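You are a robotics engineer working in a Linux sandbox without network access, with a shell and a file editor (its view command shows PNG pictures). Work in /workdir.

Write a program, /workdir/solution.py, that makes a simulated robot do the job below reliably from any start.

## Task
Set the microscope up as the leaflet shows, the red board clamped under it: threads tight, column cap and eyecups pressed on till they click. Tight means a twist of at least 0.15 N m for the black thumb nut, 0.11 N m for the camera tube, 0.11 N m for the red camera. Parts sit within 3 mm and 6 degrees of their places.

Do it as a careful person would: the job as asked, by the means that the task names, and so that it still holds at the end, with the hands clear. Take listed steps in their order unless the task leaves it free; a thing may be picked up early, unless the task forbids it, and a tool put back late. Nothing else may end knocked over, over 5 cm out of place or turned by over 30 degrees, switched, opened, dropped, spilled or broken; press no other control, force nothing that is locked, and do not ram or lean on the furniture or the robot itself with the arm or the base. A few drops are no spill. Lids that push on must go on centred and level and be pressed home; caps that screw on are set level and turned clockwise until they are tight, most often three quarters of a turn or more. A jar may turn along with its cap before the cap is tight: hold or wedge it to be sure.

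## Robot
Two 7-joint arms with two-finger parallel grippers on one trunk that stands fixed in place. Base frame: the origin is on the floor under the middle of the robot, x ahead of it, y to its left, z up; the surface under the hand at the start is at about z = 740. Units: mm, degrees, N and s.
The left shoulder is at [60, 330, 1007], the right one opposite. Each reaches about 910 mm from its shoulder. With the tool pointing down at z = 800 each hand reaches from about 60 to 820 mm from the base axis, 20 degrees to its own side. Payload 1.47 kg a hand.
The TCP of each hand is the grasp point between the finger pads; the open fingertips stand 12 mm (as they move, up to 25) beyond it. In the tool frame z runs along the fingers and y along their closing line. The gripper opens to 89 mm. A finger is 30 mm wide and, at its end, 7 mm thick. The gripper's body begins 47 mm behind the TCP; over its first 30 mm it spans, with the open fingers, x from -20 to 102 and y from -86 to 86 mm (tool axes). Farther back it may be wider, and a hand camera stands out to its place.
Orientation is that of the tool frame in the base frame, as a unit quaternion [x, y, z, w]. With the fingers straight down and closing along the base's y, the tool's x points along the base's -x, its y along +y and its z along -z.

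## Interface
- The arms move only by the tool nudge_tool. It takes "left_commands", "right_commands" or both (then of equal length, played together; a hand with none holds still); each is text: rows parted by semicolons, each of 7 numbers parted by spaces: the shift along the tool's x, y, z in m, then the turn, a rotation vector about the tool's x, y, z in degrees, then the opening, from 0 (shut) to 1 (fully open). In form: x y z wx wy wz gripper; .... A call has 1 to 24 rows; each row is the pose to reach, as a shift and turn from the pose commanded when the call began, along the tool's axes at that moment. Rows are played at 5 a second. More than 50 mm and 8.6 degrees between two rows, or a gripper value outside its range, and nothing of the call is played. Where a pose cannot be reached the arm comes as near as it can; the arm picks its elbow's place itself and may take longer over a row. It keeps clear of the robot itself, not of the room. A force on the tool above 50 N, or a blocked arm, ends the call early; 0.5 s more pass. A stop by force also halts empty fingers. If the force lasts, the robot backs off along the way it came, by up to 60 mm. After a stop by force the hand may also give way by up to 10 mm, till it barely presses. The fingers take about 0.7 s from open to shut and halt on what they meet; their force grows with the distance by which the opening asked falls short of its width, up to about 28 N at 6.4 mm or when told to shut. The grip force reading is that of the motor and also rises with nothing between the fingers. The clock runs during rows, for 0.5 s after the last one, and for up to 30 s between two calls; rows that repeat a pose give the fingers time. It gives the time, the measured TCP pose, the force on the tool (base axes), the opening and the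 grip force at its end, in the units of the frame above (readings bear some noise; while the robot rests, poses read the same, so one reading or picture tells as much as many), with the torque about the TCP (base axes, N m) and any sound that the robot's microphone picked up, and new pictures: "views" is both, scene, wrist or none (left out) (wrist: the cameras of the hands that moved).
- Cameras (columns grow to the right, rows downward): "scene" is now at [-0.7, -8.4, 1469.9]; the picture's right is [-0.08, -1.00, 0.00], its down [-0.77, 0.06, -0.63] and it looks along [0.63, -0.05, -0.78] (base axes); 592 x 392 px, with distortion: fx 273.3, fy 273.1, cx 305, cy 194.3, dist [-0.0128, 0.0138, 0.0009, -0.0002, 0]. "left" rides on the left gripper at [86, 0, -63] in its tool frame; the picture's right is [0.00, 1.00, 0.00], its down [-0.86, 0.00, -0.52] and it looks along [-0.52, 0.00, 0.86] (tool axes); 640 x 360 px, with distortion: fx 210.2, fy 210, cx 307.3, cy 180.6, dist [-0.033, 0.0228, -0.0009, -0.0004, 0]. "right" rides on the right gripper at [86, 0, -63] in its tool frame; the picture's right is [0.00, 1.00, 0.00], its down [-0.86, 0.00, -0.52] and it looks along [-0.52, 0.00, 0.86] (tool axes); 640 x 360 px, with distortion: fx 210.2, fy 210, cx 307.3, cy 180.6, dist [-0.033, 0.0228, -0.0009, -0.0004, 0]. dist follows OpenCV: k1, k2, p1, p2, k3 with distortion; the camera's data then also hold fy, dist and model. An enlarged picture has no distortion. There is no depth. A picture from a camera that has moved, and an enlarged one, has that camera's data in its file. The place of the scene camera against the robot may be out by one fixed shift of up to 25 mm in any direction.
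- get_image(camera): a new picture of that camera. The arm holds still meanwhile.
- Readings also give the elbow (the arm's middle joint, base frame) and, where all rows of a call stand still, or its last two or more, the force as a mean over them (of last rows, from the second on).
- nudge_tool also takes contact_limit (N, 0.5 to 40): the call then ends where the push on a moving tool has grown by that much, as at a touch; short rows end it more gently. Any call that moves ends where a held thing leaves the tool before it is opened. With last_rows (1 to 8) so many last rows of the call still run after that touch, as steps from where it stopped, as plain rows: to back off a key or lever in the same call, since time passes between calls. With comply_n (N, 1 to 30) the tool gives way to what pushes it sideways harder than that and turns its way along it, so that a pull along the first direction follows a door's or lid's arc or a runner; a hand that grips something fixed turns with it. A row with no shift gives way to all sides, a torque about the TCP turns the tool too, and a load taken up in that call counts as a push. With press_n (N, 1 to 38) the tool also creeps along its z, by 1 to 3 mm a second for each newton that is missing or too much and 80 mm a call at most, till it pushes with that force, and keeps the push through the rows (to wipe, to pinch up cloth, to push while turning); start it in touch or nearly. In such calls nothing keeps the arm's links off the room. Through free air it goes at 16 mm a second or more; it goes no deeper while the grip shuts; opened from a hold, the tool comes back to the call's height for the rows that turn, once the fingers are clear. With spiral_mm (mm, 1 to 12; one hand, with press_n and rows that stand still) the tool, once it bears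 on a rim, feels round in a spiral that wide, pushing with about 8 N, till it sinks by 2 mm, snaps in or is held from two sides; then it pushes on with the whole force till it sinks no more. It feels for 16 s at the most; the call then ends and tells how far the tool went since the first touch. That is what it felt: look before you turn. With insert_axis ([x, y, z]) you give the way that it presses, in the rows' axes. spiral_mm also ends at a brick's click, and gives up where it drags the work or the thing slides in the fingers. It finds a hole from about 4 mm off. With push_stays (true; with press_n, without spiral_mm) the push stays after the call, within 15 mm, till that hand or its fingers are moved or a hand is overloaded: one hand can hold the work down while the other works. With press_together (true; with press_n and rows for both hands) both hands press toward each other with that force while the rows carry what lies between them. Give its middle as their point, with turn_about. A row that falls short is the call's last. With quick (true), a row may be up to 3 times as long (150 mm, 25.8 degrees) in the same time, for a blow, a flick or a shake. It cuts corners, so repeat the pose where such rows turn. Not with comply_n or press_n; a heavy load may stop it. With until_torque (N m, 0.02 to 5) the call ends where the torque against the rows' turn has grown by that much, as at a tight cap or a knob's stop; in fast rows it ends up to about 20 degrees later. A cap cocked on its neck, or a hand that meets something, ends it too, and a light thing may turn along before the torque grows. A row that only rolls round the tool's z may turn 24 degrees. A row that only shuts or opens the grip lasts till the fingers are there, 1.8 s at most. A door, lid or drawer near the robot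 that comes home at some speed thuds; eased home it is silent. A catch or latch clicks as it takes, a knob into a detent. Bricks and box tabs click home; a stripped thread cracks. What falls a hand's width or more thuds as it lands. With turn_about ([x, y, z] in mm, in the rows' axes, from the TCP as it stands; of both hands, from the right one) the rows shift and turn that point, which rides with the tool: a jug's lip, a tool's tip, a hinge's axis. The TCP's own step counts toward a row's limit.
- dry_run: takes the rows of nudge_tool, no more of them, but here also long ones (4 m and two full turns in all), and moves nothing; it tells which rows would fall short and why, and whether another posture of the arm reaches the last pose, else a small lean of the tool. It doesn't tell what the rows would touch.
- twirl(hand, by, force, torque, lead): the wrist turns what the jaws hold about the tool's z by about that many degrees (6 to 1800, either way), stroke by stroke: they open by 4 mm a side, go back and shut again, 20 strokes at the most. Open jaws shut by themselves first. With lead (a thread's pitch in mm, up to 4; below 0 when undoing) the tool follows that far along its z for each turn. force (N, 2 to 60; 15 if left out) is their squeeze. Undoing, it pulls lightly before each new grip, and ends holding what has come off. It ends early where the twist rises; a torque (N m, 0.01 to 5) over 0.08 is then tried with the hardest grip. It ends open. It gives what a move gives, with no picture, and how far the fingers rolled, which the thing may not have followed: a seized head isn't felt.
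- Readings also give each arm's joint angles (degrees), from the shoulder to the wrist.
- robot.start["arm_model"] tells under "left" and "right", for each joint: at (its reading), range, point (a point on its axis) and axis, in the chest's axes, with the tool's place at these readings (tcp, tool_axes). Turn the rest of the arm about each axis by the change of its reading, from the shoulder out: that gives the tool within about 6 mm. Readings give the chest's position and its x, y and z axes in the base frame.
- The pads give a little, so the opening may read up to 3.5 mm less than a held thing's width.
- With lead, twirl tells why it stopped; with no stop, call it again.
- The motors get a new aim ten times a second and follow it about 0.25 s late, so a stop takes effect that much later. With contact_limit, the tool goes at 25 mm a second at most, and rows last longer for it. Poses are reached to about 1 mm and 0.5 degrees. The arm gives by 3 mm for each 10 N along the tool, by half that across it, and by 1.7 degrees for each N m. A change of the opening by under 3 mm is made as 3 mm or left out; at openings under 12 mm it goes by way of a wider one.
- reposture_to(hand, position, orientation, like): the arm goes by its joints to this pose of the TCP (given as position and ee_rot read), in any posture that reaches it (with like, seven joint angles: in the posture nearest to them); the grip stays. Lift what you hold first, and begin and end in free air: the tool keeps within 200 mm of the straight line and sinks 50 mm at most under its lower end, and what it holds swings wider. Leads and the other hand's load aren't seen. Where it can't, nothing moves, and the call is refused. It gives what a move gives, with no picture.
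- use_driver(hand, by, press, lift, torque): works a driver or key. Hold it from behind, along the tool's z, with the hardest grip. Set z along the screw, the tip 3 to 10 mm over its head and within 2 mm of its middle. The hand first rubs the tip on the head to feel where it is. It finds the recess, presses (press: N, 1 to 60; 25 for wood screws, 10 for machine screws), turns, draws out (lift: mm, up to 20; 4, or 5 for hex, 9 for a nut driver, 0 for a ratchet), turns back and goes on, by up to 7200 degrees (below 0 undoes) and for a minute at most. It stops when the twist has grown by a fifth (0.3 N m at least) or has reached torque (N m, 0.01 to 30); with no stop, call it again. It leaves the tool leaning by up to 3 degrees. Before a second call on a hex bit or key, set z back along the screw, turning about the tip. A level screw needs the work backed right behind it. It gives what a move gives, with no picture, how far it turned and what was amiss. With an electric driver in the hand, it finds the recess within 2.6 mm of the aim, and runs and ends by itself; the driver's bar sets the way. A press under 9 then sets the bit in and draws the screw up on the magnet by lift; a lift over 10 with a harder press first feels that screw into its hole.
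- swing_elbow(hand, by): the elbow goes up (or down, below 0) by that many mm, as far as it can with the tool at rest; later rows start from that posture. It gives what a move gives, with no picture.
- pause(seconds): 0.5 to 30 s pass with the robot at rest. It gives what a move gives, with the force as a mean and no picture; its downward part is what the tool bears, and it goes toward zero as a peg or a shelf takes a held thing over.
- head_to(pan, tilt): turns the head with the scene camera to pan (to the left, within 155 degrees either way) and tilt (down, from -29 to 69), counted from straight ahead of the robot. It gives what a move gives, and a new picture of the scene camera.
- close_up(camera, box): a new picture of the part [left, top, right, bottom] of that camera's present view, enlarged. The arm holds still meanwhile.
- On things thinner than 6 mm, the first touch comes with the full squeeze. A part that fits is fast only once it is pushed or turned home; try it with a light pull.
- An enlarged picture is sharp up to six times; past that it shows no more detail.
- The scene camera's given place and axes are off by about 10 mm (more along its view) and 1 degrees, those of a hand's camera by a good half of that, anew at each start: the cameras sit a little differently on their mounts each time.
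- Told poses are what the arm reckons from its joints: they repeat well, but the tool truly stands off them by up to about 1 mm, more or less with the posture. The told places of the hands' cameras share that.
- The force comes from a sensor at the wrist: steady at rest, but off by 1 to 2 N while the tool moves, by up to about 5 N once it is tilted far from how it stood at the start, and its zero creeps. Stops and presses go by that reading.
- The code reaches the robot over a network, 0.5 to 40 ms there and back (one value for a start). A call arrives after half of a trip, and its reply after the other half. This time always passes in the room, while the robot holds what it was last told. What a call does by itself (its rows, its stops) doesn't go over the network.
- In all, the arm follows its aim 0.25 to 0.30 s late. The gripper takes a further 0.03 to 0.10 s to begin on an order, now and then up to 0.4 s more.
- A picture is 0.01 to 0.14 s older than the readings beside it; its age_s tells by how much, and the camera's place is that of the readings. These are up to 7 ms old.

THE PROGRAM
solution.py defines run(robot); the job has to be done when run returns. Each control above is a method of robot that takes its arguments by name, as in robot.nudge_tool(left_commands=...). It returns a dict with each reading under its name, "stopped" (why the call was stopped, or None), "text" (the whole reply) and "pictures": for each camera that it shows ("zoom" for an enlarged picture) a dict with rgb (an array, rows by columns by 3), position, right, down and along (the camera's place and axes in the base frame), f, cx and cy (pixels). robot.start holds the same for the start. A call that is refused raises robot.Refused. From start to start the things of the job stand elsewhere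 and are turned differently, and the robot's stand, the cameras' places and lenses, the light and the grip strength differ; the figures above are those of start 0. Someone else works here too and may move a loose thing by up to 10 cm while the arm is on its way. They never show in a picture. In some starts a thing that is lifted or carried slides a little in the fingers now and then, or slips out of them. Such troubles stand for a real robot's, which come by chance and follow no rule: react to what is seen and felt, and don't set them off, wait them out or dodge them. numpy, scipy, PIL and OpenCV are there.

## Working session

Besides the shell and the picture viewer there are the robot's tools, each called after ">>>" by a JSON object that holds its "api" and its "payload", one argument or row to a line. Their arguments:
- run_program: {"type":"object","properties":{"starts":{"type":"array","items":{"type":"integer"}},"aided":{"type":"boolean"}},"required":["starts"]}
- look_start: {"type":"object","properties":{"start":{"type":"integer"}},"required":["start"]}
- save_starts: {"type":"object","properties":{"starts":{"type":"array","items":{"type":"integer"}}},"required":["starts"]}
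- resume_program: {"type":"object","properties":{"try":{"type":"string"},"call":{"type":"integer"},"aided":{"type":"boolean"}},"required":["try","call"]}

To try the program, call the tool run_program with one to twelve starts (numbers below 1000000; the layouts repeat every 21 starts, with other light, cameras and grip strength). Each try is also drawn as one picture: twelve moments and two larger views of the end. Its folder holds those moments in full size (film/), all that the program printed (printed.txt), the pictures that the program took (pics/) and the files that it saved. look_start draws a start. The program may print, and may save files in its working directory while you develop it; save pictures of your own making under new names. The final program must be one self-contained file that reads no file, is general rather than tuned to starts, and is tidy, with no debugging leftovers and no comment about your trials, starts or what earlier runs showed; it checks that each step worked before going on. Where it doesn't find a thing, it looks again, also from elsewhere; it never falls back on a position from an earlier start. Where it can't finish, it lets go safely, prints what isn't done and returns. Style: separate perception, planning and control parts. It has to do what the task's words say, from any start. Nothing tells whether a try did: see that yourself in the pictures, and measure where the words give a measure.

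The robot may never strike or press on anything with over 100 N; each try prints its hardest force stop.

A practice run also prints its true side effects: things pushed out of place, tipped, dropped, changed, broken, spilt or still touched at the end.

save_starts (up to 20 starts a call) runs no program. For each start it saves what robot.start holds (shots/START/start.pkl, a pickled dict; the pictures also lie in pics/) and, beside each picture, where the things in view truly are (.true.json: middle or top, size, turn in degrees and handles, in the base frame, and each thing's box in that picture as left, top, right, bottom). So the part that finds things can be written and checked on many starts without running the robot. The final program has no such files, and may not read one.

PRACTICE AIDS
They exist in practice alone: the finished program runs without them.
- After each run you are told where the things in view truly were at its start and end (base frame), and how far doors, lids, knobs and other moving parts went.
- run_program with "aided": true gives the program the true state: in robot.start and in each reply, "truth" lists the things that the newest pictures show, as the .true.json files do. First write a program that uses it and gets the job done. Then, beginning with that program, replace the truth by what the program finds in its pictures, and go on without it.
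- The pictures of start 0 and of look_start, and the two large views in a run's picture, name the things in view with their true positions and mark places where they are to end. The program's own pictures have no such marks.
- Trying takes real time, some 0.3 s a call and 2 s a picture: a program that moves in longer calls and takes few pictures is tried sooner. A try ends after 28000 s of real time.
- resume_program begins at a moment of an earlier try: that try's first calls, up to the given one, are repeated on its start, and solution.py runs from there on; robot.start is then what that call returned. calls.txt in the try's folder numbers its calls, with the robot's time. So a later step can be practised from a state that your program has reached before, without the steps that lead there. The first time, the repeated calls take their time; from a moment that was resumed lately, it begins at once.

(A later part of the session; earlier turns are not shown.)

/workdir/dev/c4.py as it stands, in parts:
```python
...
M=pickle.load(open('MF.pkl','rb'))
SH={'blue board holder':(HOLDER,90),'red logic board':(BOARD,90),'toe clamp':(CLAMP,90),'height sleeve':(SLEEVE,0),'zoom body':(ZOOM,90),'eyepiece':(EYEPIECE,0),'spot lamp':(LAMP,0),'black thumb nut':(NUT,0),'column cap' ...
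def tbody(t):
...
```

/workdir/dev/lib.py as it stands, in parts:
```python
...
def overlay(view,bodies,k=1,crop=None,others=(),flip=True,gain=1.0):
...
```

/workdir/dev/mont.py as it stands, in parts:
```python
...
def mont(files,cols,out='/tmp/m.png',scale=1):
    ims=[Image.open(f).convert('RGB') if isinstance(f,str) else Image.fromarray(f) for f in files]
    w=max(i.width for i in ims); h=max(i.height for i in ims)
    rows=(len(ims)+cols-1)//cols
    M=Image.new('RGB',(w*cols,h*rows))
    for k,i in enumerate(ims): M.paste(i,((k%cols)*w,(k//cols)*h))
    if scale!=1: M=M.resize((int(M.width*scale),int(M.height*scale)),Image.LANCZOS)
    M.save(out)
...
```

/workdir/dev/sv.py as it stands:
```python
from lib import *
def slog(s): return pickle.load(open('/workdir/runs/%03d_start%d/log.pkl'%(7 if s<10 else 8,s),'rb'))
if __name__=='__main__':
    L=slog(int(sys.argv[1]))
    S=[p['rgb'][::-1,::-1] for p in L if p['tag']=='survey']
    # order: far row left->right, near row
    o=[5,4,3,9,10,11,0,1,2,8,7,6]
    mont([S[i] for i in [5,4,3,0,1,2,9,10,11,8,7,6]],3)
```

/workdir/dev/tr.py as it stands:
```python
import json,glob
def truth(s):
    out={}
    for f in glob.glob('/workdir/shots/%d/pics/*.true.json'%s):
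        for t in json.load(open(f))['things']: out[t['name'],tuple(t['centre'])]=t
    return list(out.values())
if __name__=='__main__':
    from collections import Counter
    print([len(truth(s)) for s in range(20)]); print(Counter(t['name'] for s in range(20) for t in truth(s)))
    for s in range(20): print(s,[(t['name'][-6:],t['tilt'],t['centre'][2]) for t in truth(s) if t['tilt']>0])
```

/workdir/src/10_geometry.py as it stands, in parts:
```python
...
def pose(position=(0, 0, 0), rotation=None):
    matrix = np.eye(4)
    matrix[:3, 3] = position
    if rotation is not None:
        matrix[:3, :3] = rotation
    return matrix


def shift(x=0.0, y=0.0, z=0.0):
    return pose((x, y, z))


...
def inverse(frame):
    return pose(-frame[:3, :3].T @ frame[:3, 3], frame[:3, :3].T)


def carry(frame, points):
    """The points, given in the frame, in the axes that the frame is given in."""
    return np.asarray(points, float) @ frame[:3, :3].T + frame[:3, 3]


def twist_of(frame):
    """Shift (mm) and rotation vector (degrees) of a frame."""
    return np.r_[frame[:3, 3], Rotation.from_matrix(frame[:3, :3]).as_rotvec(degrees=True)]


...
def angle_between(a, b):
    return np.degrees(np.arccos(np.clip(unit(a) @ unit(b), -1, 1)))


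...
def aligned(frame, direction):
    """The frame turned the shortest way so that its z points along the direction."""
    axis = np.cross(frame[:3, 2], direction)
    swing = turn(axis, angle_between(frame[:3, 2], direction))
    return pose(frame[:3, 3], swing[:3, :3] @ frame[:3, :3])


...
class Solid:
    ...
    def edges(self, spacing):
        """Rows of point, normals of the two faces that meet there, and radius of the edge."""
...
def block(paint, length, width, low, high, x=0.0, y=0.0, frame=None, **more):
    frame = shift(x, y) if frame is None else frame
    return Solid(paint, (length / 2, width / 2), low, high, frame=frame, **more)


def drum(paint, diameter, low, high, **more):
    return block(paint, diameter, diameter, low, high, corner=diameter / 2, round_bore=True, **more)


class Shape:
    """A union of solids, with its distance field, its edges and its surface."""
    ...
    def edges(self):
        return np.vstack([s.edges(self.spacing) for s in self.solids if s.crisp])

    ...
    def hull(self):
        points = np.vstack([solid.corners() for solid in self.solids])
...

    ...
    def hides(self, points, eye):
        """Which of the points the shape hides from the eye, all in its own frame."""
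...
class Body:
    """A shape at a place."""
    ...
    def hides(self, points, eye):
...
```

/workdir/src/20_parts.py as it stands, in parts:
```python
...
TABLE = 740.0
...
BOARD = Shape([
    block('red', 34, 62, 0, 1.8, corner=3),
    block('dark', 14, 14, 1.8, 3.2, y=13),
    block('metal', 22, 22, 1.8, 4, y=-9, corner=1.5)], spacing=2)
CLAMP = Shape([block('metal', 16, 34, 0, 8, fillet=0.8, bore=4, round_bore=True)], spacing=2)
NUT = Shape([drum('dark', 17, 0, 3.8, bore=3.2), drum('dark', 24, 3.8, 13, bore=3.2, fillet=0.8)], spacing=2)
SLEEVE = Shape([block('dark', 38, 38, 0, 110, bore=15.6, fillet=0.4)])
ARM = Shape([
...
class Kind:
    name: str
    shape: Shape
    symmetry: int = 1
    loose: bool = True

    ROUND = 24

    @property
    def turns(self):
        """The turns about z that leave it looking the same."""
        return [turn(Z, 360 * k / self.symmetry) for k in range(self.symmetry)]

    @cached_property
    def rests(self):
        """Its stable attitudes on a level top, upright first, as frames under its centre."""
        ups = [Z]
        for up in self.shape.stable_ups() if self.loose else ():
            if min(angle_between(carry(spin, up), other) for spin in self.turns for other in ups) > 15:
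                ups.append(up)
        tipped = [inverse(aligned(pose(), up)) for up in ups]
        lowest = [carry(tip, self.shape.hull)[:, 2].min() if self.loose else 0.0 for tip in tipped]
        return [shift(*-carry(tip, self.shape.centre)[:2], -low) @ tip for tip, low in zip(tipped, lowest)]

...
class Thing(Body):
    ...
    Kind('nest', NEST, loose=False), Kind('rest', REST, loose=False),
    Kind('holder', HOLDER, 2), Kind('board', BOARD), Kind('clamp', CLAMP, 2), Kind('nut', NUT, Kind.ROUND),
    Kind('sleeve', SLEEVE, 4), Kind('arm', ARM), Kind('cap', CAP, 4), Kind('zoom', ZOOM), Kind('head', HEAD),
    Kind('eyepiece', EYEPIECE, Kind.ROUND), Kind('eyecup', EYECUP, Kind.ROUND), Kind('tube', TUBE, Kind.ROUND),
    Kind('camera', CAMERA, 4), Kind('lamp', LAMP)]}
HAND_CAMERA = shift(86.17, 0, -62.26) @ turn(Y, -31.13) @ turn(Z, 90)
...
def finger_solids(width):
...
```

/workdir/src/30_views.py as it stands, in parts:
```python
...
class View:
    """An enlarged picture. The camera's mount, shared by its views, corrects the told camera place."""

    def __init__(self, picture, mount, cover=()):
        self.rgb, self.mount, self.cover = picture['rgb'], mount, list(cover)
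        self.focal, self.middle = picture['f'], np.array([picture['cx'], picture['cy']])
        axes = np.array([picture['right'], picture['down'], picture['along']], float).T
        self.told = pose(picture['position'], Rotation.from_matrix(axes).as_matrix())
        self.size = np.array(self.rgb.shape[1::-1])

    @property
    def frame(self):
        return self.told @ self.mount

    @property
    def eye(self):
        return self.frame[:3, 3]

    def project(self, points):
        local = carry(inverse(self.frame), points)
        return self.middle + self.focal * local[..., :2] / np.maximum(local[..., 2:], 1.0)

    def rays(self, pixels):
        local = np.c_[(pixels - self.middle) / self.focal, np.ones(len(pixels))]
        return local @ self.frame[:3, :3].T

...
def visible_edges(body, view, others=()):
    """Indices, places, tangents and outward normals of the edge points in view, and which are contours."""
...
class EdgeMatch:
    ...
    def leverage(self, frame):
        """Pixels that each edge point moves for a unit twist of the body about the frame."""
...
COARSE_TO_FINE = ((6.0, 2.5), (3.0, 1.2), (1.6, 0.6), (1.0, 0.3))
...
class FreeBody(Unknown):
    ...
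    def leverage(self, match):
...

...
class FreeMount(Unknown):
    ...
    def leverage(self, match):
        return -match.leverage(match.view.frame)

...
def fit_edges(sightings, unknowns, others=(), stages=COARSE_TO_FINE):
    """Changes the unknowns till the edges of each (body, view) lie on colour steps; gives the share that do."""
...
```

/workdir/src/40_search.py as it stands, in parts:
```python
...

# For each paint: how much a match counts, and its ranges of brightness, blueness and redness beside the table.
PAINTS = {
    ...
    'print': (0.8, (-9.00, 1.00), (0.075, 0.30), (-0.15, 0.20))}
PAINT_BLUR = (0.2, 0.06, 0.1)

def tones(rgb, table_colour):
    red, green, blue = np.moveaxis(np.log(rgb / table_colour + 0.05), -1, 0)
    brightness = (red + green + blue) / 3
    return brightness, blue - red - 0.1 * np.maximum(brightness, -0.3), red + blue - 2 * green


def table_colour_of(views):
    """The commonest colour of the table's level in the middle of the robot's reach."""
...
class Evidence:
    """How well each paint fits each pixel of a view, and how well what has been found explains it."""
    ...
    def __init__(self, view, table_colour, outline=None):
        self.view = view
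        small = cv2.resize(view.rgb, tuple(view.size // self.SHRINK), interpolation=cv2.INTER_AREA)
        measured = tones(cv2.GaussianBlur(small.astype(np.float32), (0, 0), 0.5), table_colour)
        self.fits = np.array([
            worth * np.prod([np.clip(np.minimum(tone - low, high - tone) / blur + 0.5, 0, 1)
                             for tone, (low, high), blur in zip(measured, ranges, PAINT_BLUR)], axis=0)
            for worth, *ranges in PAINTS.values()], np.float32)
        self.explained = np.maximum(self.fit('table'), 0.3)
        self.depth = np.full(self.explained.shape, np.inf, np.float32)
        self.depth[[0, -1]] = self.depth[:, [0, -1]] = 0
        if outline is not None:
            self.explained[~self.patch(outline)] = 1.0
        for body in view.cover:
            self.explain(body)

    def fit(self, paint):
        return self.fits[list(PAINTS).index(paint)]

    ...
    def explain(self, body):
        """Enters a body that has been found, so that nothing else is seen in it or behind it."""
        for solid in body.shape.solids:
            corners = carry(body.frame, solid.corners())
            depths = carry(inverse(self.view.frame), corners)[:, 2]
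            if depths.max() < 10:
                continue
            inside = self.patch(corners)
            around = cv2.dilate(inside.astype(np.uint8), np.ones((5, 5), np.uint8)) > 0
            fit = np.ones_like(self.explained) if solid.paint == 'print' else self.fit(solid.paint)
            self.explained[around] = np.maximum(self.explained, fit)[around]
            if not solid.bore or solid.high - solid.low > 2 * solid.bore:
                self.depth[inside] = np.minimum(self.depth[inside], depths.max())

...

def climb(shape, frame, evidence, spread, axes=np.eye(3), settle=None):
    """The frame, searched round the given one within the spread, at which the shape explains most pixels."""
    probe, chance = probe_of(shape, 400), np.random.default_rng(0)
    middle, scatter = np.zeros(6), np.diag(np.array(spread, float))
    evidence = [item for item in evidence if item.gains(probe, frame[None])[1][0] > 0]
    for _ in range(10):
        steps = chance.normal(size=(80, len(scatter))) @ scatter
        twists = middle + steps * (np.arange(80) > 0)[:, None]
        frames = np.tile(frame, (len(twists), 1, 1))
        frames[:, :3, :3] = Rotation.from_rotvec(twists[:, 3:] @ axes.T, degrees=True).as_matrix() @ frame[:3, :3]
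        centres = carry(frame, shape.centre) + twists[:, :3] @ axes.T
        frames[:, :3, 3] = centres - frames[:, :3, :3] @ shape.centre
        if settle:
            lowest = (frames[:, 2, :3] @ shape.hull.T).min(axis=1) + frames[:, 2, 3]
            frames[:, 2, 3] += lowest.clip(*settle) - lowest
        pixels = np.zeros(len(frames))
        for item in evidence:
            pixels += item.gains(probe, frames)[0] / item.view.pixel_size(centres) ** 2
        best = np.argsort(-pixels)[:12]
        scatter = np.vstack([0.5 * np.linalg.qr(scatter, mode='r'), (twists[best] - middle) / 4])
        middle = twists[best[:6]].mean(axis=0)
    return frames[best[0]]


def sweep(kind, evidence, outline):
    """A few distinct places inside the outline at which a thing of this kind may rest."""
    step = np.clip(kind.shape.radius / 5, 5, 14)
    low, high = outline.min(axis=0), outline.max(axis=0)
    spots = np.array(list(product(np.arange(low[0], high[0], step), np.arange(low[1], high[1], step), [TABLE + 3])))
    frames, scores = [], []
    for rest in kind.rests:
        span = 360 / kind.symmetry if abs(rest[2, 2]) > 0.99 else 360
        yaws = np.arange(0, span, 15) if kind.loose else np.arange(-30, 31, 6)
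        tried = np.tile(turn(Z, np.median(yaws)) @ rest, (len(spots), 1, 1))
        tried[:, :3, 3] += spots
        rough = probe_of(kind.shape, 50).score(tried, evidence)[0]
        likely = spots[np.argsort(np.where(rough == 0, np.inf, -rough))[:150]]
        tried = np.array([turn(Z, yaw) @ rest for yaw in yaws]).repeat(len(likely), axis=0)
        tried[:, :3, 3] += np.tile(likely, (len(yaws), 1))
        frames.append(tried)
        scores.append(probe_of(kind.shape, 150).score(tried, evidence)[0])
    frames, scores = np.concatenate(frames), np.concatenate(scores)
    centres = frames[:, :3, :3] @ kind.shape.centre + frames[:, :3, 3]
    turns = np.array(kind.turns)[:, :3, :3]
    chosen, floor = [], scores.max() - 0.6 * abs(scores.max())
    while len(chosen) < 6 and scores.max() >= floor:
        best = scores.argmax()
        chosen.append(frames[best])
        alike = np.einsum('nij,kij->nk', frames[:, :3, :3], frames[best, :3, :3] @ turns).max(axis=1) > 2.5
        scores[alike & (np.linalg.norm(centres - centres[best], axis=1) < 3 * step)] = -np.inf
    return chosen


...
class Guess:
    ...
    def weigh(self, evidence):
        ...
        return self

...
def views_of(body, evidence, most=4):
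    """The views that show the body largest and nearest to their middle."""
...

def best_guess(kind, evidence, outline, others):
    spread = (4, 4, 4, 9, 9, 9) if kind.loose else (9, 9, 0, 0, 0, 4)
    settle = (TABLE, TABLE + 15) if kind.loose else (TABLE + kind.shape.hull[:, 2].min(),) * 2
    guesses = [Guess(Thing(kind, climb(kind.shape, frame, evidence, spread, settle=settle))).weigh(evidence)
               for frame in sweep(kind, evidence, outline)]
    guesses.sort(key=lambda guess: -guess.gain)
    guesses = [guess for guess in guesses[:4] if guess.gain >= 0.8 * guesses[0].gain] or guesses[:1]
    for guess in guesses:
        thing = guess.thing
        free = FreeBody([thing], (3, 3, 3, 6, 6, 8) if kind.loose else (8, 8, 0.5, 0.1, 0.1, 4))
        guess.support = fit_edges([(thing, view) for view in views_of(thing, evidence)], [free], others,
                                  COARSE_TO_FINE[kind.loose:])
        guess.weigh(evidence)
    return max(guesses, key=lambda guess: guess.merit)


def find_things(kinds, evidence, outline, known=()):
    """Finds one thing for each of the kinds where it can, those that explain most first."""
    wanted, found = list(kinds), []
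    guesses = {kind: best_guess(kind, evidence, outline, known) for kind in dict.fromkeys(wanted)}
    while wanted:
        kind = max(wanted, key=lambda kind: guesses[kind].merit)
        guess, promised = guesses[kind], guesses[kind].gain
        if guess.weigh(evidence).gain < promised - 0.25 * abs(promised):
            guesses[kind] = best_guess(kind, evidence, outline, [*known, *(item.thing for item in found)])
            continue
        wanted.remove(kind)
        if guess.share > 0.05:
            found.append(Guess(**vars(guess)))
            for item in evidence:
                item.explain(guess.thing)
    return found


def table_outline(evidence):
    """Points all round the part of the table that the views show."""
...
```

```bash
cd /workdir/dev; cat > c1.py <<'E'
from sv import *
FING=Shape(finger_solids(88.75),2.)
def calib(L,cam,verbose=False):
    mount=pose(); views=[View(p,mount) for p in L if p['tag']=='finger' and p['cam']==cam]
    col=table_colour_of([View(p,mount) for p in L if p['tag']=='survey' and p['cam']==cam])
    told=views[0].told; b=Body(FING,told@inverse(HAND_CAMERA)); ev=[Evidence(v,col) for v in views]; tries=[]
    for depth in range(-18,19,4):
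        mount[:]=shift(z=depth)
        seen=climb(FING,b.frame,ev,(5,5,0,0,0,0),told[:3,:3])
        mount[:]=inverse(told)@b.frame@inverse(seen)@views[0].frame
        q=fit_edges([(b,v) for v in views],[FreeMount(mount)],stages=((2,.8),(1.2,.4),(.8,.2),(.6,.1)))
        tries.append((q,mount.copy()))
    q,mount[:]=max(tries,key=lambda t:t[0])
    if verbose: print(cam[0],twist_of(mount),'%.2f'%q,sum(t[0]>q-.02 for t in tries))
    return mount,col
if __name__=='__main__':
    M={};C={}
    for s in range(20):
        L=slog(s)
        for cam in('left','right'): M[s,cam],C[s,cam]=calib(L,cam,True)
    pickle.dump(M,open('MF.pkl','wb')); pickle.dump(C,open('CF.pkl','wb'))
E
time python3 c1.py | paste - - | tr -s ' '
```

```text
l [-1.55 2.23 -1.04 -0. 0.4 0.45] 0.45 1	r [ 3.12 -0.56 1.44 -0.03 -0.26 0.18] 0.19 1
l [ 3.15 -3.15 -0.19 0.23 -0.21 0.07] 0.63 1	r [ 2.96 8.16 -1.02 -0.21 0.37 0.01] 0.47 1
l [-3.02 2.18 4.08 0.04 -0.36 -0.18] 0.63 2	r [ 0.3 -5.29 -0.21 0.46 -0.59 0.01] 0.61 1
l [ 3.95 -0.01 11.93 0.05 -0.34 -0.32] 0.39 2	r [-0.86 5.95 7.54 0.21 -0.17 0. ] 0.59 1
l [ 6.63 0.41 -13.64 -0.14 -0.1 -0.28] 0.47 1	r [-4.43 7.29 4.92 0.18 -0.1 -0.22] 0.52 1
l [-7.44 -0.12 7.19 0.3 -0.14 0.05] 0.70 3	r [ 0.71 -1.39 -4.15 0.06 0.37 -0.01] 0.56 1
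l [ 8.39 -1.1 13.8 0.15 -0.02 -0.32] 0.58 1	r [-1.66 -2.44 0.77 0.02 0.29 0.17] 0.59 2
l [-5.31 7.18 14.9 -0.04 0.03 -0.19] 0.80 2	r [-0.29 -1.43 -5.45 -0.15 0.17 -0.16] 0.60 2
l [ 6.72 -0.43 3.79 -0.01 -0.18 0.08] 0.73 2	r [ 3.03 0.77 -2.85 0.4 0.33 -0.06] 0.55 1
l [ 1.79 0.02 -4.68 0.13 0.15 0.18] 0.58 2	r [ 3.96 -1.41 -8.61 0.17 0.2 0.35] 0.51 2
l [-5.46 -1.31 12.17 0.07 0.17 -0.37] 0.62 2	r [-1.58 4.09 -4.1 -0.26 -0.07 -0.37] 0.44 1
l [ 0.89 3.97 1.25 0.25 -0.1 -0.4 ] 0.52 1	r [ 3.49 2.02 1.14 -0.04 0.23 0.86] 0.61 1
l [0.15 1.1 3.01 0.04 0.14 0.22] 0.50 2	r [-1.16 5.06 -5.9 -0. 0.09 0.7 ] 0.42 1
l [0.18 0.48 6.68 0.02 0.11 0.26] 0.67 2	r [ 1.81 -0.91 2.22 -0.12 0.36 0.15] 0.58 2
l [ 0.51 -0.17 13.49 -0.13 0.28 -0.25] 0.75 3	r [-2.63 0.37 5.36 0.18 0.26 0.21] 0.60 3
l [ 3.08 -1.62 -14. 0.21 -0.33 0.16] 0.47 1	r [-6.2 1.18 1.25 -0.03 0.13 -0.31] 0.55 1
l [-3. 7.06 2.99 0.26 0.14 0.02] 0.62 2	r [-4.78 3.31 3.44 0.02 0.17 -0.01] 0.63 2
l [-1.56 -1.48 0.5 0.07 -0.32 -0.28] 0.59 1	r [ 4.52 -2.28 -5.84 0.02 -0.07 -0.05] 0.53 2
l [ 2.83 0.1 -10.56 0.31 0.41 0.42] 0.57 1	r [-3.92 4.12 -8.21 -0.21 -0.2 0.59] 0.46 1
l [-6.1 3.04 6.87 -0.05 0.54 0.44] 0.54 3	r [ -2.29 -5.45 -10.93 0.12 0.25 0.63] 0.54 1
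real	0m19.502s
user	0m17.894s
sys	0m0.588s
```

```bash
cd /workdir/dev; sed -i 's/def climb(shape, frame, evidence, spread, axes=np.eye(3), settle=None):/def climb(shape, frame, evidence, spread, axes=np.eye(3), settle=None, points=400):/; s/probe, chance = probe_of(shape, 400), np.random/probe, chance = probe_of(shape, points), np.random/' ../src/40_search.py
cat > c1.py <<'E'
from sv import *
FING=Shape(finger_solids(88.75),1.5)
def calib(L,cam,verbose=False):
    mount=pose(); views=[View(p,mount) for p in L if p['tag']=='finger' and p['cam']==cam]
    col=table_colour_of([View(p,mount) for p in L if p['tag']=='survey' and p['cam']==cam])
    told=views[0].told; b=Body(FING,told@inverse(HAND_CAMERA)); ev=[Evidence(v,col) for v in views]; tries=[]
    mount[:]=inverse(told)@b.frame@inverse(climb(FING,b.frame,ev,(5,5,7,0,0,0),told[:3,:3],points=3000))@told
    m0=mount.copy()
    for depth in (0,-2,-4,-6,2):
        mount[:]=m0@shift(0,-.3*depth,depth)
        seen=climb(FING,b.frame,ev,(1,1,0,0,0,0),told[:3,:3],points=3000)
        mount[:]=inverse(told)@b.frame@inverse(seen)@views[0].frame
        q=fit_edges([(b,v) for v in views],[FreeMount(mount)],stages=((2,.8),(1.2,.4),(.8,.2),(.6,.1)))
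        tries.append((q,mount.copy()))
    q,mount[:]=max(tries,key=lambda t:t[0])
    if verbose: print(cam[0],np.round(twist_of(m0)[:3]-twist_of(mount)[:3],1),twist_of(mount)[:3],'%.2f'%q,''.join(str(int(t[0]>q-.02)) for t in tries))
    return mount,col
if __name__=='__main__':
    M={};C={}
    for s in range(20):
        L=slog(s)
        for cam in('left','right'): M[s,cam],C[s,cam]=calib(L,cam,True)
    pickle.dump(M,open('MF.pkl','wb')); pickle.dump(C,open('CF.pkl','wb'))
E
time python3 c1.py | paste - - | tr -s ' '
```

```text
l [ 0.2 -0.5 2. ] [-1.58 2.21 -1.04] 0.45 01000	r [ 1.7 -0.7 0.9] [ 8.81 -8.29 10.12] 0.13 11111
l [-0.6 -0.3 1. ] [ 3.19 -3.07 -0.23] 0.65 11001	r [ 0.6 -3.5 7.7] [ 2.93 7.6 -0.34] 0.40 00010
l [-0.4 -0. 1.4] [-3.02 2.19 4.07] 0.62 11001	r [-1.4 -0.9 0.9] [ 0.37 -5.19 -0.27] 0.62 11001
l [-0.5 -0.5 1.4] [ 5.35 0.89 14.64] 0.80 11001	r [-0.2 -0.6 1.4] [-0.88 6.06 7.48] 0.58 11001
l [ 0.4 -0.2 1. ] [ 6.65 0.38 -13.61] 0.46 11001	r [ 0.2 -0.3 1.1] [-4.48 7.34 4.9 ] 0.55 11001
l [-0.3 -0.4 0.6] [-7.45 -0.09 7.17] 0.70 11001	r [ 1. -0.1 0.8] [ 0.62 -1.38 -4.17] 0.56 11001
l [ 5.6 -3.2 5.7] [ 6.58 -0.08 5.33] 0.32 00010	r [0.4 0. 1.3] [-1.68 -2.5 0.8 ] 0.60 11001
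l [ 0.3 -0.1 1. ] [-5.32 7.16 14.9 ] 0.82 11001	r [ 0.5 -0.1 1.9] [-0.3 -1.43 -5.45] 0.59 11101
l [-0.5 -0.1 1.2] [ 6.73 -0.46 3.8 ] 0.75 11001	r [ 0.5 -1. 1.4] [ 2.99 0.84 -2.9 ] 0.56 11001
l [-0.3 -0.3 0.5] [ 1.77 0.05 -4.71] 0.58 11001	r [ 0.1 -1.5 2.6] [ 4.02 -1.37 -8.62] 0.53 11100
l [ 0.7 -0.2 1.3] [-5.5 -1.34 12.19] 0.63 11101	r [ 0.2 -0.1 2.2] [-1.71 3.75 -3.6 ] 0.51 01000
l [ 0.1 -0.9 2.1] [0.88 4.01 1.23] 0.54 11001	r [-0.6 -0.4 2. ] [3.56 1.99 1.16] 0.62 11000
l [-0.2 -0.2 1.7] [0.15 1.03 3.03] 0.51 11101	r [-0.7 -1.7 3.9] [-1.09 5.06 -5.91] 0.43 00110
l [-0.1 -0.4 1.6] [0.21 0.47 6.68] 0.68 11101	r [0.4 0.2 0.5] [ 1.82 -0.91 2.23] 0.57 11001
l [0.8 0.1 0.8] [ 0.48 -0.16 13.49] 0.74 11001	r [ 0.4 -0.1 1.1] [-2.65 0.37 5.36] 0.60 11001
l [-1. -2.2 4. ] [ 3.14 -1.51 -14.02] 0.48 01110	r [0.7 0. 1.3] [-6.24 1.14 1.28] 0.55 11001
l [ 0.2 -0.9 2.1] [-3. 7.08 2.98] 0.64 11101	r [ 0.4 -0.4 1.7] [-4.78 3.28 3.46] 0.63 11101
l [-0.7 -0.3 0.6] [-1.5 -1.51 0.51] 0.60 11001	r [-0.2 -0.2 1.1] [ 4.54 -2.32 -5.82] 0.54 11001
l [ 0.4 -3. 5.4] [ 2.78 0.17 -10.59] 0.57 00010	r [-0.9 -1.1 3.9] [-3.91 4.16 -8.26] 0.45 00100
l [ 0.4 -0.3 1.6] [-6.06 3.14 6.38] 0.67 11000	r [-0.2 -0.1 1.4] [ -2.28 -5.45 -10.92] 0.54 11000
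real	0m18.282s
user	0m18.335s
sys	0m0.247s
```

```bash
cd /workdir/dev; cat >> ../src/40_search.py <<'E'


def calibrate_mount(views, width, table_colour):
    """Sets the mount of the views so that the fingers appear where they are; gives the share of edges that agree."""
    mount, told = views[0].mount, views[0].told
    fingers = Body(Shape(finger_solids(width), 2.0), told @ inverse(HAND_CAMERA))
    shifts = np.array(list(product(np.arange(-13, 13.5), np.arange(-13, 13.5), np.arange(-20, 21, 1.5))), np.float32)
    mount[:], contrast = pose(), np.zeros(len(shifts))
    for view in views:
        dark = cv2.GaussianBlur(Evidence(view, table_colour).fit('dark'), (0, 0), 1.5)
        _, points, _, outward, _ = visible_edges(fingers, view)
        points, outward = carry(fingers.frame, points), outward @ fingers.frame[:3, :3].T
        free = ~fingers.hides(view.eye + 3 * (points + 0.6 * outward - view.eye), view.eye)
        for side in SIDES:
            local = carry(inverse(told), (points - 0.8 * side * outward)[free]).astype(np.float32) - shifts[:, None]
            pixels = (view.middle + view.focal * local[..., :2] / local[..., 2:]) / Evidence.SHRINK
            contrast += side * cv2.remap(dark, pixels.astype(np.float32), None, cv2.INTER_LINEAR,
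                                         borderMode=cv2.BORDER_REPLICATE).sum(axis=1)
    tries = []
    for depth in (0, -1.5, 1.5):
        level = np.flatnonzero(shifts[:, 2] == np.clip(shifts[contrast.argmax(), 2] + depth, -20, 19))
        mount[:] = pose(shifts[level[contrast[level].argmax()]])
        stages = ((2.0, 0.8), (1.2, 0.4), (0.8, 0.2), (0.6, 0.1))
        tries.append((fit_edges([(fingers, view) for view in views], [FreeMount(mount)], (), stages), mount.copy()))
    support, mount[:] = max(tries, key=lambda item: item[0])
    return support
E
cat > c1.py <<'E'
from sv import *
def calib(L,cam,verbose=False):
    mount=pose(); views=[View(p,mount) for p in L if p['tag']=='finger' and p['cam']==cam]
    col=table_colour_of([View(p,mount) for p in L if p['tag']=='survey' and p['cam']==cam])
    q=calibrate_mount(views,88.75,col)
    if verbose: print(cam[0],np.round(twist_of(mount)[:3],1),'%.2f'%q)
    return mount,col
if __name__=='__main__':
    M={};C={}
    for s in range(20):
        L=slog(s)
        for cam in('left','right'): M[s,cam],C[s,cam]=calib(L,cam,True)
    pickle.dump(M,open('MF.pkl','wb')); pickle.dump(C,open('CF.pkl','wb'))
E
time python3 c1.py | paste - - - - | tr -s ' '
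```

```text
l [-0.8 3. -0.9] 0.31	r [ 4.9 -3.2 12.9] 0.69	l [ 3.1 -3.1 -0.2] 0.63	r [ 3. 8.1 -0.9] 0.49
l [-3. 2.2 4.1] 0.63	r [ 0.3 -5.3 -0.2] 0.61	l [ 5.3 0.9 14.6] 0.79	r [-0.9 6. 7.5] 0.59
l [ 6.6 0.4 -13.6] 0.47	r [-4.5 7.3 4.9] 0.54	l [-7.5 -0.1 7.2] 0.70	r [ 0.7 -1.4 -4.2] 0.56
l [8.2 1.4 9.5] 0.79	r [-1.7 -2.4 0.8] 0.59	l [-5.3 7.2 14.9] 0.80	r [-0.3 -1.4 -5.5] 0.60
l [ 6.7 -0.4 3.8] 0.73	r [ 3. 0.8 -2.9] 0.56	l [ 1.8 0. -4.7] 0.58	r [ 4. -1.4 -8.6] 0.51
l [-5.5 -1.3 12.2] 0.62	r [-1.7 3.8 -3.7] 0.49	l [0.9 4. 1.2] 0.52	r [3.5 2. 1.1] 0.61
l [0.1 1.1 3. ] 0.50	r [-1.2 5.1 -5.9] 0.42	l [0.2 0.5 6.7] 0.67	r [ 1.8 -0.9 2.2] 0.58
l [ 0.5 -0.2 13.5] 0.75	r [-2.6 0.4 5.4] 0.60	l [ 3.1 -1.6 -14. ] 0.47	r [-6.2 1.2 1.3] 0.56
l [-3. 7.1 3. ] 0.62	r [-4.8 3.3 3.4] 0.63	l [-1.6 -1.5 0.5] 0.59	r [ 4.5 -2.3 -5.8] 0.54
l [ 2.8 0.1 -10.6] 0.57	r [-4. 4.2 -8.2] 0.46	l [-6.1 3.2 6.4] 0.65	r [-1.7 -4.8 -9.6] 0.32
real	0m13.173s
user	0m13.359s
sys	0m0.484s
```

```bash
cd /workdir/dev; sed -i 's/for depth in (0, -1.5, 1.5):/for depth, first in product((0, -1.5, 1.5, -3, 3), (0, 1)):/; s/stages = ((2.0, 0.8), (1.2, 0.4), (0.8, 0.2), (0.6, 0.1))/stages = ((2.0, 0.8), (1.2, 0.4), (0.8, 0.2), (0.6, 0.1))[first:]/' ../src/40_search.py; time python3 c1.py | paste - - - - | tr -s ' ' | sed -n '1p;10p'
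cat > d1.py <<'E'
from sv import *
from tr import truth
M=pickle.load(open('MF.pkl','rb')); C=pickle.load(open('CF.pkl','rb'))
TN={'holder':'blue board holder','board':'red logic board','clamp':'toe clamp','sleeve':'height sleeve','zoom':'zoom body','eyepiece':'eyepiece','lamp':'spot lamp','nut':'black thumb nut','cap':'column cap','eyecup':'rubber eyecup','head':'binocular head','arm':'focus arm'}
LOOSE='holder board clamp clamp nut nut sleeve arm cap zoom head eyepiece eyepiece eyecup eyecup tube camera lamp lamp'.split()
def detect(s):
    ps=[p for p in slog(s) if p['tag']=='survey']; vs=[View(p,M[s,p['cam']]) for p in ps]
    out=table_outline([Evidence(v,C[s,p['cam']]) for v,p in zip(vs,ps)])
    ev=[Evidence(v,C[s,p['cam']],out) for v,p in zip(vs,ps)]
    F=find_things([k for k in KINDS.values() if not k.loose],ev,out)
    G=find_things([KINDS[n] for n in LOOSE],ev,out,[f.thing for f in F])
    return vs,F,G
def report(s,F,G,full=False):
    T=truth(s); o=[]
    for g in F+G:
        n=g.thing.kind.name; c=g.thing.centre; tilt=angle_between(g.thing.frame[:3,2],Z)
        ts=sorted([t for t in T if t['name']==TN.get(n)],key=lambda t:np.linalg.norm(c-t['centre']))
        e=np.linalg.norm(c-ts[0]['centre']) if ts else 0; dt=abs(tilt-ts[0]['tilt']) if ts else (abs(tilt-90) if n=='tube' else tilt)
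        if n in('eyecup','eyepiece') and e>30 and len(ts)<2: e=0; dt=tilt
        if full or e>(12 if n in('arm','head') else 4) or dt>8 or g.share<.3 or g.support<.4: o.append('%s(%d,%d,%d) e%.0f t%.0f/%s s%.2f q%.2f'%(n,*c,e,tilt,ts[0]['tilt'] if ts else '-',g.share,g.support))
    print(s,len(F),len(G),'; '.join(o),flush=True)
if __name__=='__main__':
    for s in map(int,sys.argv[1:]):
        t=time.time(); vs,F,G=detect(s); report(s,F,G,len(sys.argv)==2); print('  %.0fs'%(time.time()-t),end=' ')
        pickle.dump([(g.thing.kind.name,g.thing.frame) for g in F+G],open('/workdir/dev/det/%d.pkl'%s,'wb'))
        if len(sys.argv)==2:
            print({k.name:[int(angle_between(r[:3,2],Z)) for r in k.rests] for k in KINDS.values()})
            mont([overlay(vs[i],[g.thing for g in F+G]) for i in [5,4,3,0,1,2,9,10,11,8,7,6]],3,scale=.8)
E
mkdir -p det; time python3 d1.py 0
```

```text
l [-1.6 2.5 -1.5] 0.36	r [ 4.9 -3.2 12.9] 0.69	l [ 3.1 -3.1 -0.2] 0.63	r [ 3. 8. -0.9] 0.49
l [ 2.8 0.1 -10.6] 0.57	r [-4. 4.2 -8.2] 0.46	l [-6.1 3.2 6.4] 0.65	r [ -2.3 -5.4 -10.9] 0.53
0 5 19 leaflet(891,-301,891) e0 t0/- s0.30 q0.52; base(636,-90,850) e0 t0/- s0.54 q0.37; tray(515,-389,746) e0 t0/- s0.50 q0.49; rest(686,292,749) e0 t0/- s0.55 q0.55; nest(566,135,751) e0 t0/- s0.50 q0.54; arm(769,365,772) e4 t6/5 s0.47 q0.49; zoom(818,139,794) e4 t1/0 s0.37 q0.39; camera(745,-552,759) e0 t2/- s0.45 q0.67; holder(656,-306,756) e1 t2/0 s0.52 q0.30; sleeve(467,254,795) e8 t7/0 s0.32 q0.30; board(553,-295,754) e1 t5/0 s0.44 q0.40; lamp(954,-120,754) e218 t90/0 s0.32 q0.26; tube(795,-362,754) e0 t92/- s0.48 q0.40; lamp(473,120,793) e479 t12/0 s0.33 q0.14; cap(425,-232,748) e1 t4/0 s0.21 q0.47; head(456,143,786) e4 t35/35 s0.28 q0.44; eyecup(576,-617,751) e5 t23/0 s0.46 q0.24; eyecup(455,-114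,756) e0 t49/0 s0.28 q0.20; nut(810,-68,752) e8 t86/0 s0.45 q0.35; nut(495,-587,750) e6 t78/0 s0.44 q0.27; clamp(689,-414,755) e140 t143/0 s0.33 q0.16; clamp(900,-520,762) e357 t77/0 s0.31 q0.25; eyepiece(461,370,764) e2 t6/0 s0.14 q0.40; eyepiece(452,-23,770) e7 t7/0 s0.13 q0.34
  33s {'base': [0], 'leaflet': [0], 'tray': [0], 'nest': [0], 'rest': [0], 'holder': [0, 89, 90, 136, 0], 'board': [0, 90, 90, 89, 2, 90], 'clamp': [0, 3, 89, 89], 'nut': [0, 1, 89], 'sleeve': [0, 16, 89], 'arm': [0, 89, 90, 118, 164, 96, 90, 118, 102], 'cap': [0, 90, 8], 'zoom': [0, 112, 24, 65, 81, 81, 81, 81, 81, 81, 81, 81, 81], 'head': [0, 89, 89, 34, 40, 72, 50, 40, 161, 34, 50, 101, 150], 'eyepiece': [0, 89, 12], 'eyecup': [0, 79, 0], 'tube': [0, 89, 4], 'camera': [0, 90, 42, 3, 90], 'lamp': [0, 89, 145, 72, 90, 90]}
real	0m19.645s
user	0m19.549s
sys	0m0.571s

real	0m34.966s
user	0m51.102s
sys	0m0.575s
```

View /tmp/m.png

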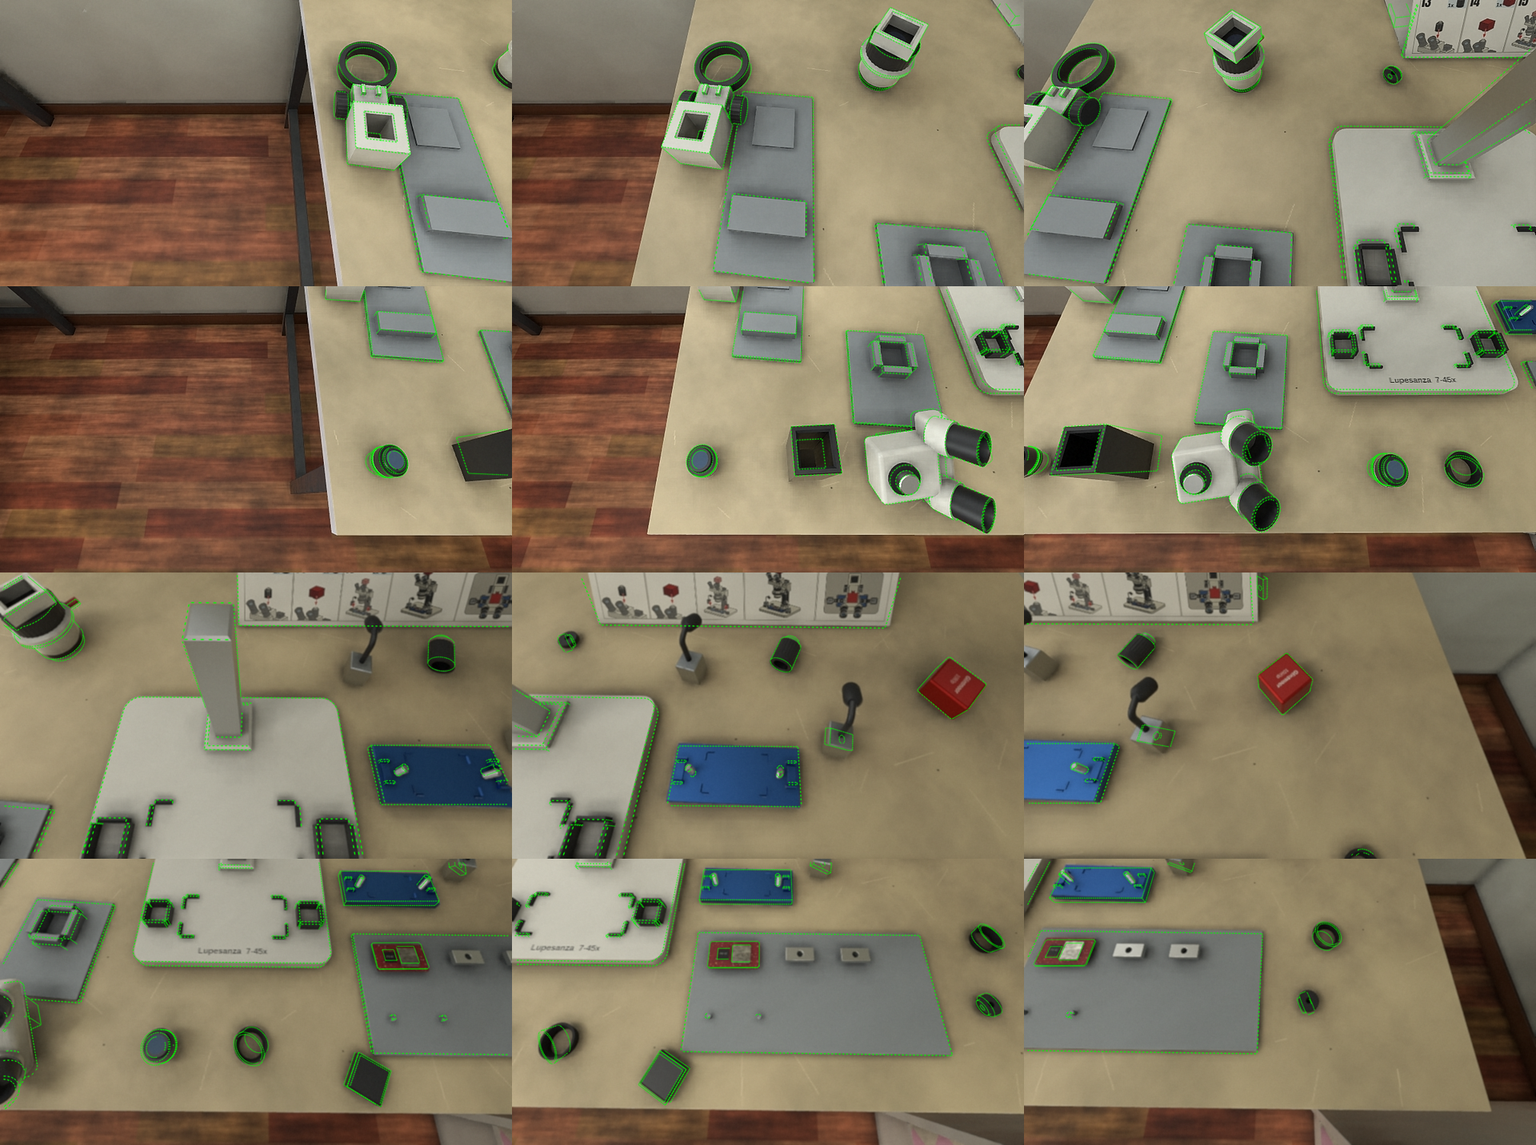

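```bash
cd /workdir; python3 - <<'E'
s=open('src/10_geometry.py').read()
s=s.replace("""    axis = np.cross(frame[:3, 2], direction)
""","""    axis = np.cross(frame[:3, 2], direction) + 1e-6 * frame[:3, 1]
""")
open('src/10_geometry.py','w').write(s)
s=open('src/20_parts.py').read()
s=s.replace("""CLAMP = Shape([block('metal', 16, 34, 0, 8, fillet=0.8, bore=4, round_bore=True)], spacing=2)""",
"""CLAMP = Shape([
    block('metal', 16, 34, 0, 8, fillet=0.8, bore=4, round_bore=True),
    drum('dark', 8, 1, 7, crisp=False)], spacing=2)""")
s=s.replace("""    loose: bool = True

""","""    loose: bool = True
    perches: tuple = (3,)

""")
s=s.replace("Kind('board', BOARD), Kind('clamp', CLAMP, 2),","Kind('board', BOARD, perches=(2, 13)), Kind('clamp', CLAMP, 2, perches=(2, 13)),\n   ")
s=s.replace("for spin in self.turns for other in ups) > 15","for spin in self.turns for other in ups) > 20")
open('src/20_parts.py','w').write(s)
s=open('src/40_search.py').read()
a=s.index("        measured = tones("); b=s.index("        self.depth = np.full")
s=s[:a]+'''        self.tones = tones(cv2.GaussianBlur(small.astype(np.float32), (0, 0), 0.5), table_colour)
        self.tones[0] -= self.usual(0, self.match('table'), 40)
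        self.fits = np.array([self.match(paint) for paint in PAINTS])
        self.explained = np.maximum(self.backdrop('table'), 0.3)
'''+s[b:]
s=s.replace('''    def fit(self, paint):''','''    def match(self, paint):
        return np.prod([np.clip(np.minimum(tone - low, high - tone) / blur + 0.5, 0, 1)
                        for tone, (low, high), blur in zip(self.tones, PAINTS[paint], PAINT_BLUR)], axis=0)

    def usual(self, index, weight, reach):
        """The weighted mean of one tone round each pixel."""
        def smooth(image):
            return cv2.blur(cv2.blur(image, (reach, reach)), (reach, reach))
        mean = np.sum(weight * self.tones[index]) / (weight.sum() + 100)
        return (smooth(weight * self.tones[index]) + 0.02 * mean) / (smooth(weight) + 0.02)

    def backdrop(self, paint):
        """How much each pixel looks like the even surface of this paint round it, or like a shadow on it."""
        brighter, bluer = (self.tones[index] - self.usual(index, self.fit(paint), 30) for index in (0, 1))
        misfit = (brighter / np.where(brighter > 0, 0.25, 0.4)) ** 2 + (bluer / 0.08) ** 2
        return np.exp(-misfit ** 2) * self.fit(paint)

    def fit(self, paint):''')
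s=s.replace('''    red, green, blue = np.moveaxis(np.log(rgb / table_colour + 0.05), -1, 0)
    brightness = (red + green + blue) / 3
    return brightness, blue - red - 0.1 * np.maximum(brightness, -0.3), red + blue - 2 * green''','''    red, green, blue = np.moveaxis(np.log(rgb / table_colour + 0.05), -1, 0)
    brightness = (red + green + blue) / 3
    return np.array([brightness, blue - red - 0.1 * brightness.clip(min=-0.3), red + blue - 2 * green], np.float32)''')
a=s.index("# For each paint"); b=s.index("PAINT_BLUR =")
s=s[:a]+'''# For each paint: its ranges of brightness, blueness and redness, measured from the table's colour.
PAINTS = {
    'table': ((-0.60, 0.60), (-0.10, 0.08), (-0.15, 0.15)),
    'dark': ((-9.00, -0.58), (-0.15, 0.60), (-0.25, 0.30)),
    'pale': ((-0.65, 1.00), (0.06, 0.28), (-0.15, 0.20)),
    'metal': ((-0.80, 1.00), (-0.10, 0.40), (-0.15, 0.20)),
    'grey': ((-0.70, 0.30), (0.25, 0.45), (-0.10, 0.20)),
    'glass': ((-0.90, 0.30), (0.36, 0.90), (-0.10, 0.25)),
    'red': ((-1.60, 0.40), (-1.50, 0.10), (0.35, 9.00)),
    'blue': ((-1.60, 0.50), (0.70, 9.00), (-0.50, 0.50)),
    'print': ((-9.00, 1.00), (0.07, 0.30), (-0.15, 0.20))}
'''+s[b:]
s=s.replace('''        self.explained = np.maximum(self.backdrop('table'), 0.3)
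''','''        self.explained = np.maximum(self.backdrop('table'), 0.3)
        self.fit('metal')[:] *= 0.75 - 0.3 * np.maximum(self.backdrop('table'), self.backdrop('grey'))
''')
s=s.replace('''            fit = np.ones_like(self.explained) if solid.paint == 'print' else self.fit(solid.paint)
''','''            fit = {'print': 1.0, 'grey': self.tray}.get(solid.paint, self.fit(solid.paint))
''')
s=s.replace('''        self.explained = np.maximum(self.backdrop('table'), 0.3)
        self.fit('metal')[:] *= 0.75 - 0.3 * np.maximum(self.backdrop('table'), self.backdrop('grey'))
''','''        self.explained, self.tray = np.maximum(self.backdrop('table'), 0.3), self.backdrop('grey')
        self.fit('metal')[:] *= 0.9 - 0.4 * np.maximum(self.explained, self.tray)
''')
s=s.replace('''    spots = np.array(list(product(np.arange(low[0], high[0], step), np.arange(low[1], high[1], step), [TABLE + 3])))''',
'''    spots = np.array(list(product(*(np.arange(low[k], high[k], step) for k in (0, 1)), np.add(TABLE, kind.perches))))''')
a=s.index("def best_guess("); b=s.index("def find_things(")
s=s[:a]+'''def best_guess(kind, evidence, outline, others):
    """The place that suits a thing of this kind best, by its paints and then by its edges."""
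    if kind.loose:
        spreads, settle, slack = [(4, 4, 3, 0, 0, 9), (4, 4, 3, 12, 12, 9)], (TABLE, TABLE + 15), (3, 3, 2, 4, 4, 8)
    else:
        spreads, settle, slack = [(9, 9, 0, 0, 0, 4)], (TABLE + kind.shape.hull[:, 2].min(),) * 2, (8, 8, .5, .1, .1, 4)
    guesses = [Guess(Thing(kind, climb(kind.shape, frame, evidence, spread, settle=settle))).weigh(evidence)
               for frame in sweep(kind, evidence, outline) for spread in spreads]
    guesses.sort(key=lambda guess: -guess.gain * guess.odds)
    guesses = [guess for guess in guesses[:5] if guess.gain >= 0.7 * guesses[0].gain] or guesses[:1]
    for guess in guesses:
        sightings = [(guess.thing, view) for view in views_of(guess.thing, evidence)]
        guess.support = fit_edges(sightings, [FreeBody([guess.thing], slack)], others, COARSE_TO_FINE[kind.loose:])
        guess.weigh(evidence)
    return max(guesses, key=lambda guess: guess.merit)


'''+s[b:]
s=s.replace('''    @property
    def merit(self):
        return self.gain * self.support''','''    @property
    def odds(self):
        """Things mostly stand upright."""
        return 1 - 0.2 * min(angle_between(self.thing.frame[:3, 2], Z) / 30, 1)

    @property
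    def merit(self):
        return self.gain * self.support * self.odds''')
s=s.replace("        mount[:] = pose(shifts","        mount[:] = pose(shifts")
open('src/40_search.py','w').write(s)
s=open('src/30_views.py').read()
s=s.replace("        return -match.leverage(match.view.frame)","        return -match.leverage(match.view.frame) * (match.view.mount is self.pivot)")
open('src/30_views.py','w').write(s)
s=open('dev/d1.py').read()
s=s.replace('''    G=find_things(''','''    fs=[]
    for cam in('left','right'):
        fv=[View(p,M[s,cam]) for p in slog(s) if p['tag']=='finger' and p['cam']==cam]; b=Body(Shape(finger_solids(88.75),2.),fv[0].told@inverse(HAND_CAMERA)); fs+=[(b,v) for v in fv]
    T=[f.thing for f in F if f.thing.kind.name!='leaflet']
    q=fit_edges(fs+[(t,v) for t in T for v in views_of(t,ev,12)],[FreeMount(M[s,c]) for c in('left','right')]+[FreeBody([t],(8,8,.5,.1,.1,3)) for t in T],stages=COARSE_TO_FINE+COARSE_TO_FINE[-1:])
    print('q%.2f'%q,twist_of(M[s,'left']),twist_of(M[s,'right'])) if len(sys.argv)==2 else 0
    ev=[Evidence(v,C[s,p['cam']],out) for v,p in zip(vs,ps)]
    for e in ev:
        for f in F: e.explain(f.thing)
    G=find_things(''')
open('dev/d1.py','w').write(s)
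E
cd dev; export OMP_NUM_THREADS=1 OPENBLAS_NUM_THREADS=1; time python3 d1.py 0
```

```text
q0.61 [-1.76  1.84 -0.96 -0.32  0.5   0.42] [ 4.07 -2.99 12.38  0.09 -0.09 -0.81]
0 5 19 leaflet(891,-301,891) e0 t0/- s0.44 q0.52; base(636,-91,849) e0 t0/- s0.54 q0.37; tray(515,-391,746) e0 t0/- s0.50 q0.49; rest(687,295,748) e0 t0/- s0.56 q0.55; nest(568,137,751) e0 t0/- s0.51 q0.54; arm(771,367,773) e2 t5/5 s0.47 q0.62; zoom(818,141,794) e2 t0/0 s0.44 q0.54; holder(656,-307,756) e2 t2/0 s0.54 q0.59; sleeve(465,260,794) e2 t0/0 s0.41 q0.64; camera(745,-553,760) e0 t1/- s0.45 q0.68; head(949,-111,785) e555 t2/35 s0.22 q0.43; board(552,-296,754) e1 t1/0 s0.48 q0.85; eyepiece(463,371,763) e1 t2/0 s0.32 q0.52; eyepiece(452,-25,765) e2 t2/0 s0.28 q0.42; cap(795,-362,749) e392 t4/0 s0.53 q0.21; tube(430,-237,754) e0 t94/- s0.30 q0.26; lamp(463,120,795) e485 t1/0 s0.29 q0.15; lamp(433,139,780) e520 t92/0 s0.24 q0.13; nut(583,-617,749) e90 t27/0 s0.48 q0.26; nut(498,-592,746) e2 t6/0 s0.50 q0.52; eyecup(455,-114,746) e0 t1/0 s0.45 q0.61; eyecup(589,138,764) e0 t113/0 s0.37 q0.16; clamp(479,154,763) e535 t88/0 s0.35 q0.22; clamp(553,-377,754) e4 t107/0 s0.30 q0.36
  37s {'base': [0], 'leaflet': [0], 'tray': [0], 'nest': [0], 'rest': [0], 'holder': [0, 89, 90, 136, 180], 'board': [0, 90, 90, 89, 180, 90], 'clamp': [0, 180, 89, 89], 'nut': [0, 180, 89], 'sleeve': [0, 180, 89], 'arm': [0, 89, 90, 118, 164, 96, 90, 118], 'cap': [0, 90, 180], 'zoom': [0, 112, 180, 65, 81, 81, 81, 81, 81, 81, 81, 81, 81], 'head': [0, 89, 89, 34, 40, 72, 50, 40, 161, 34, 50, 101, 150], 'eyepiece': [0, 89, 180], 'eyecup': [0, 79, 180], 'tube': [0, 89, 180], 'camera': [0, 90, 42, 180, 90], 'lamp': [0, 89, 145, 72, 90, 90]}
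real	0m39.725s
user	0m39.525s
sys	0m0.152s
```

```bash
cd /workdir/dev; cat > d2.py <<'E'
from sv import *
M=pickle.load(open('MF.pkl','rb')); C=pickle.load(open('CF.pkl','rb'))
ims=[]
for s,i in ((0,7),(0,9),(0,2),(9,7),(12,10),(6,4)):
    p=[p for p in slog(s) if p['tag']=='survey'][i]; e=Evidence(View(p,M[s,p['cam']]),C[s,p['cam']])
    up=lambda a:cv2.resize((255*np.clip(np.stack(a,-1),0,1)).astype(np.uint8),(640,360),interpolation=0)[::-1,::-1]
    bg=np.maximum(e.explained,e.tray)
    ims+=[p['rgb'][::-1,::-1],up([e.fit('dark'),e.fit('pale'),e.fit('grey')]),up([(bg-e.fit('metal')),e.fit('metal')-bg,e.fit('dark')])]
mont(ims,3,scale=.85)
E
python3 d2.py
```

```text
(no output)
```

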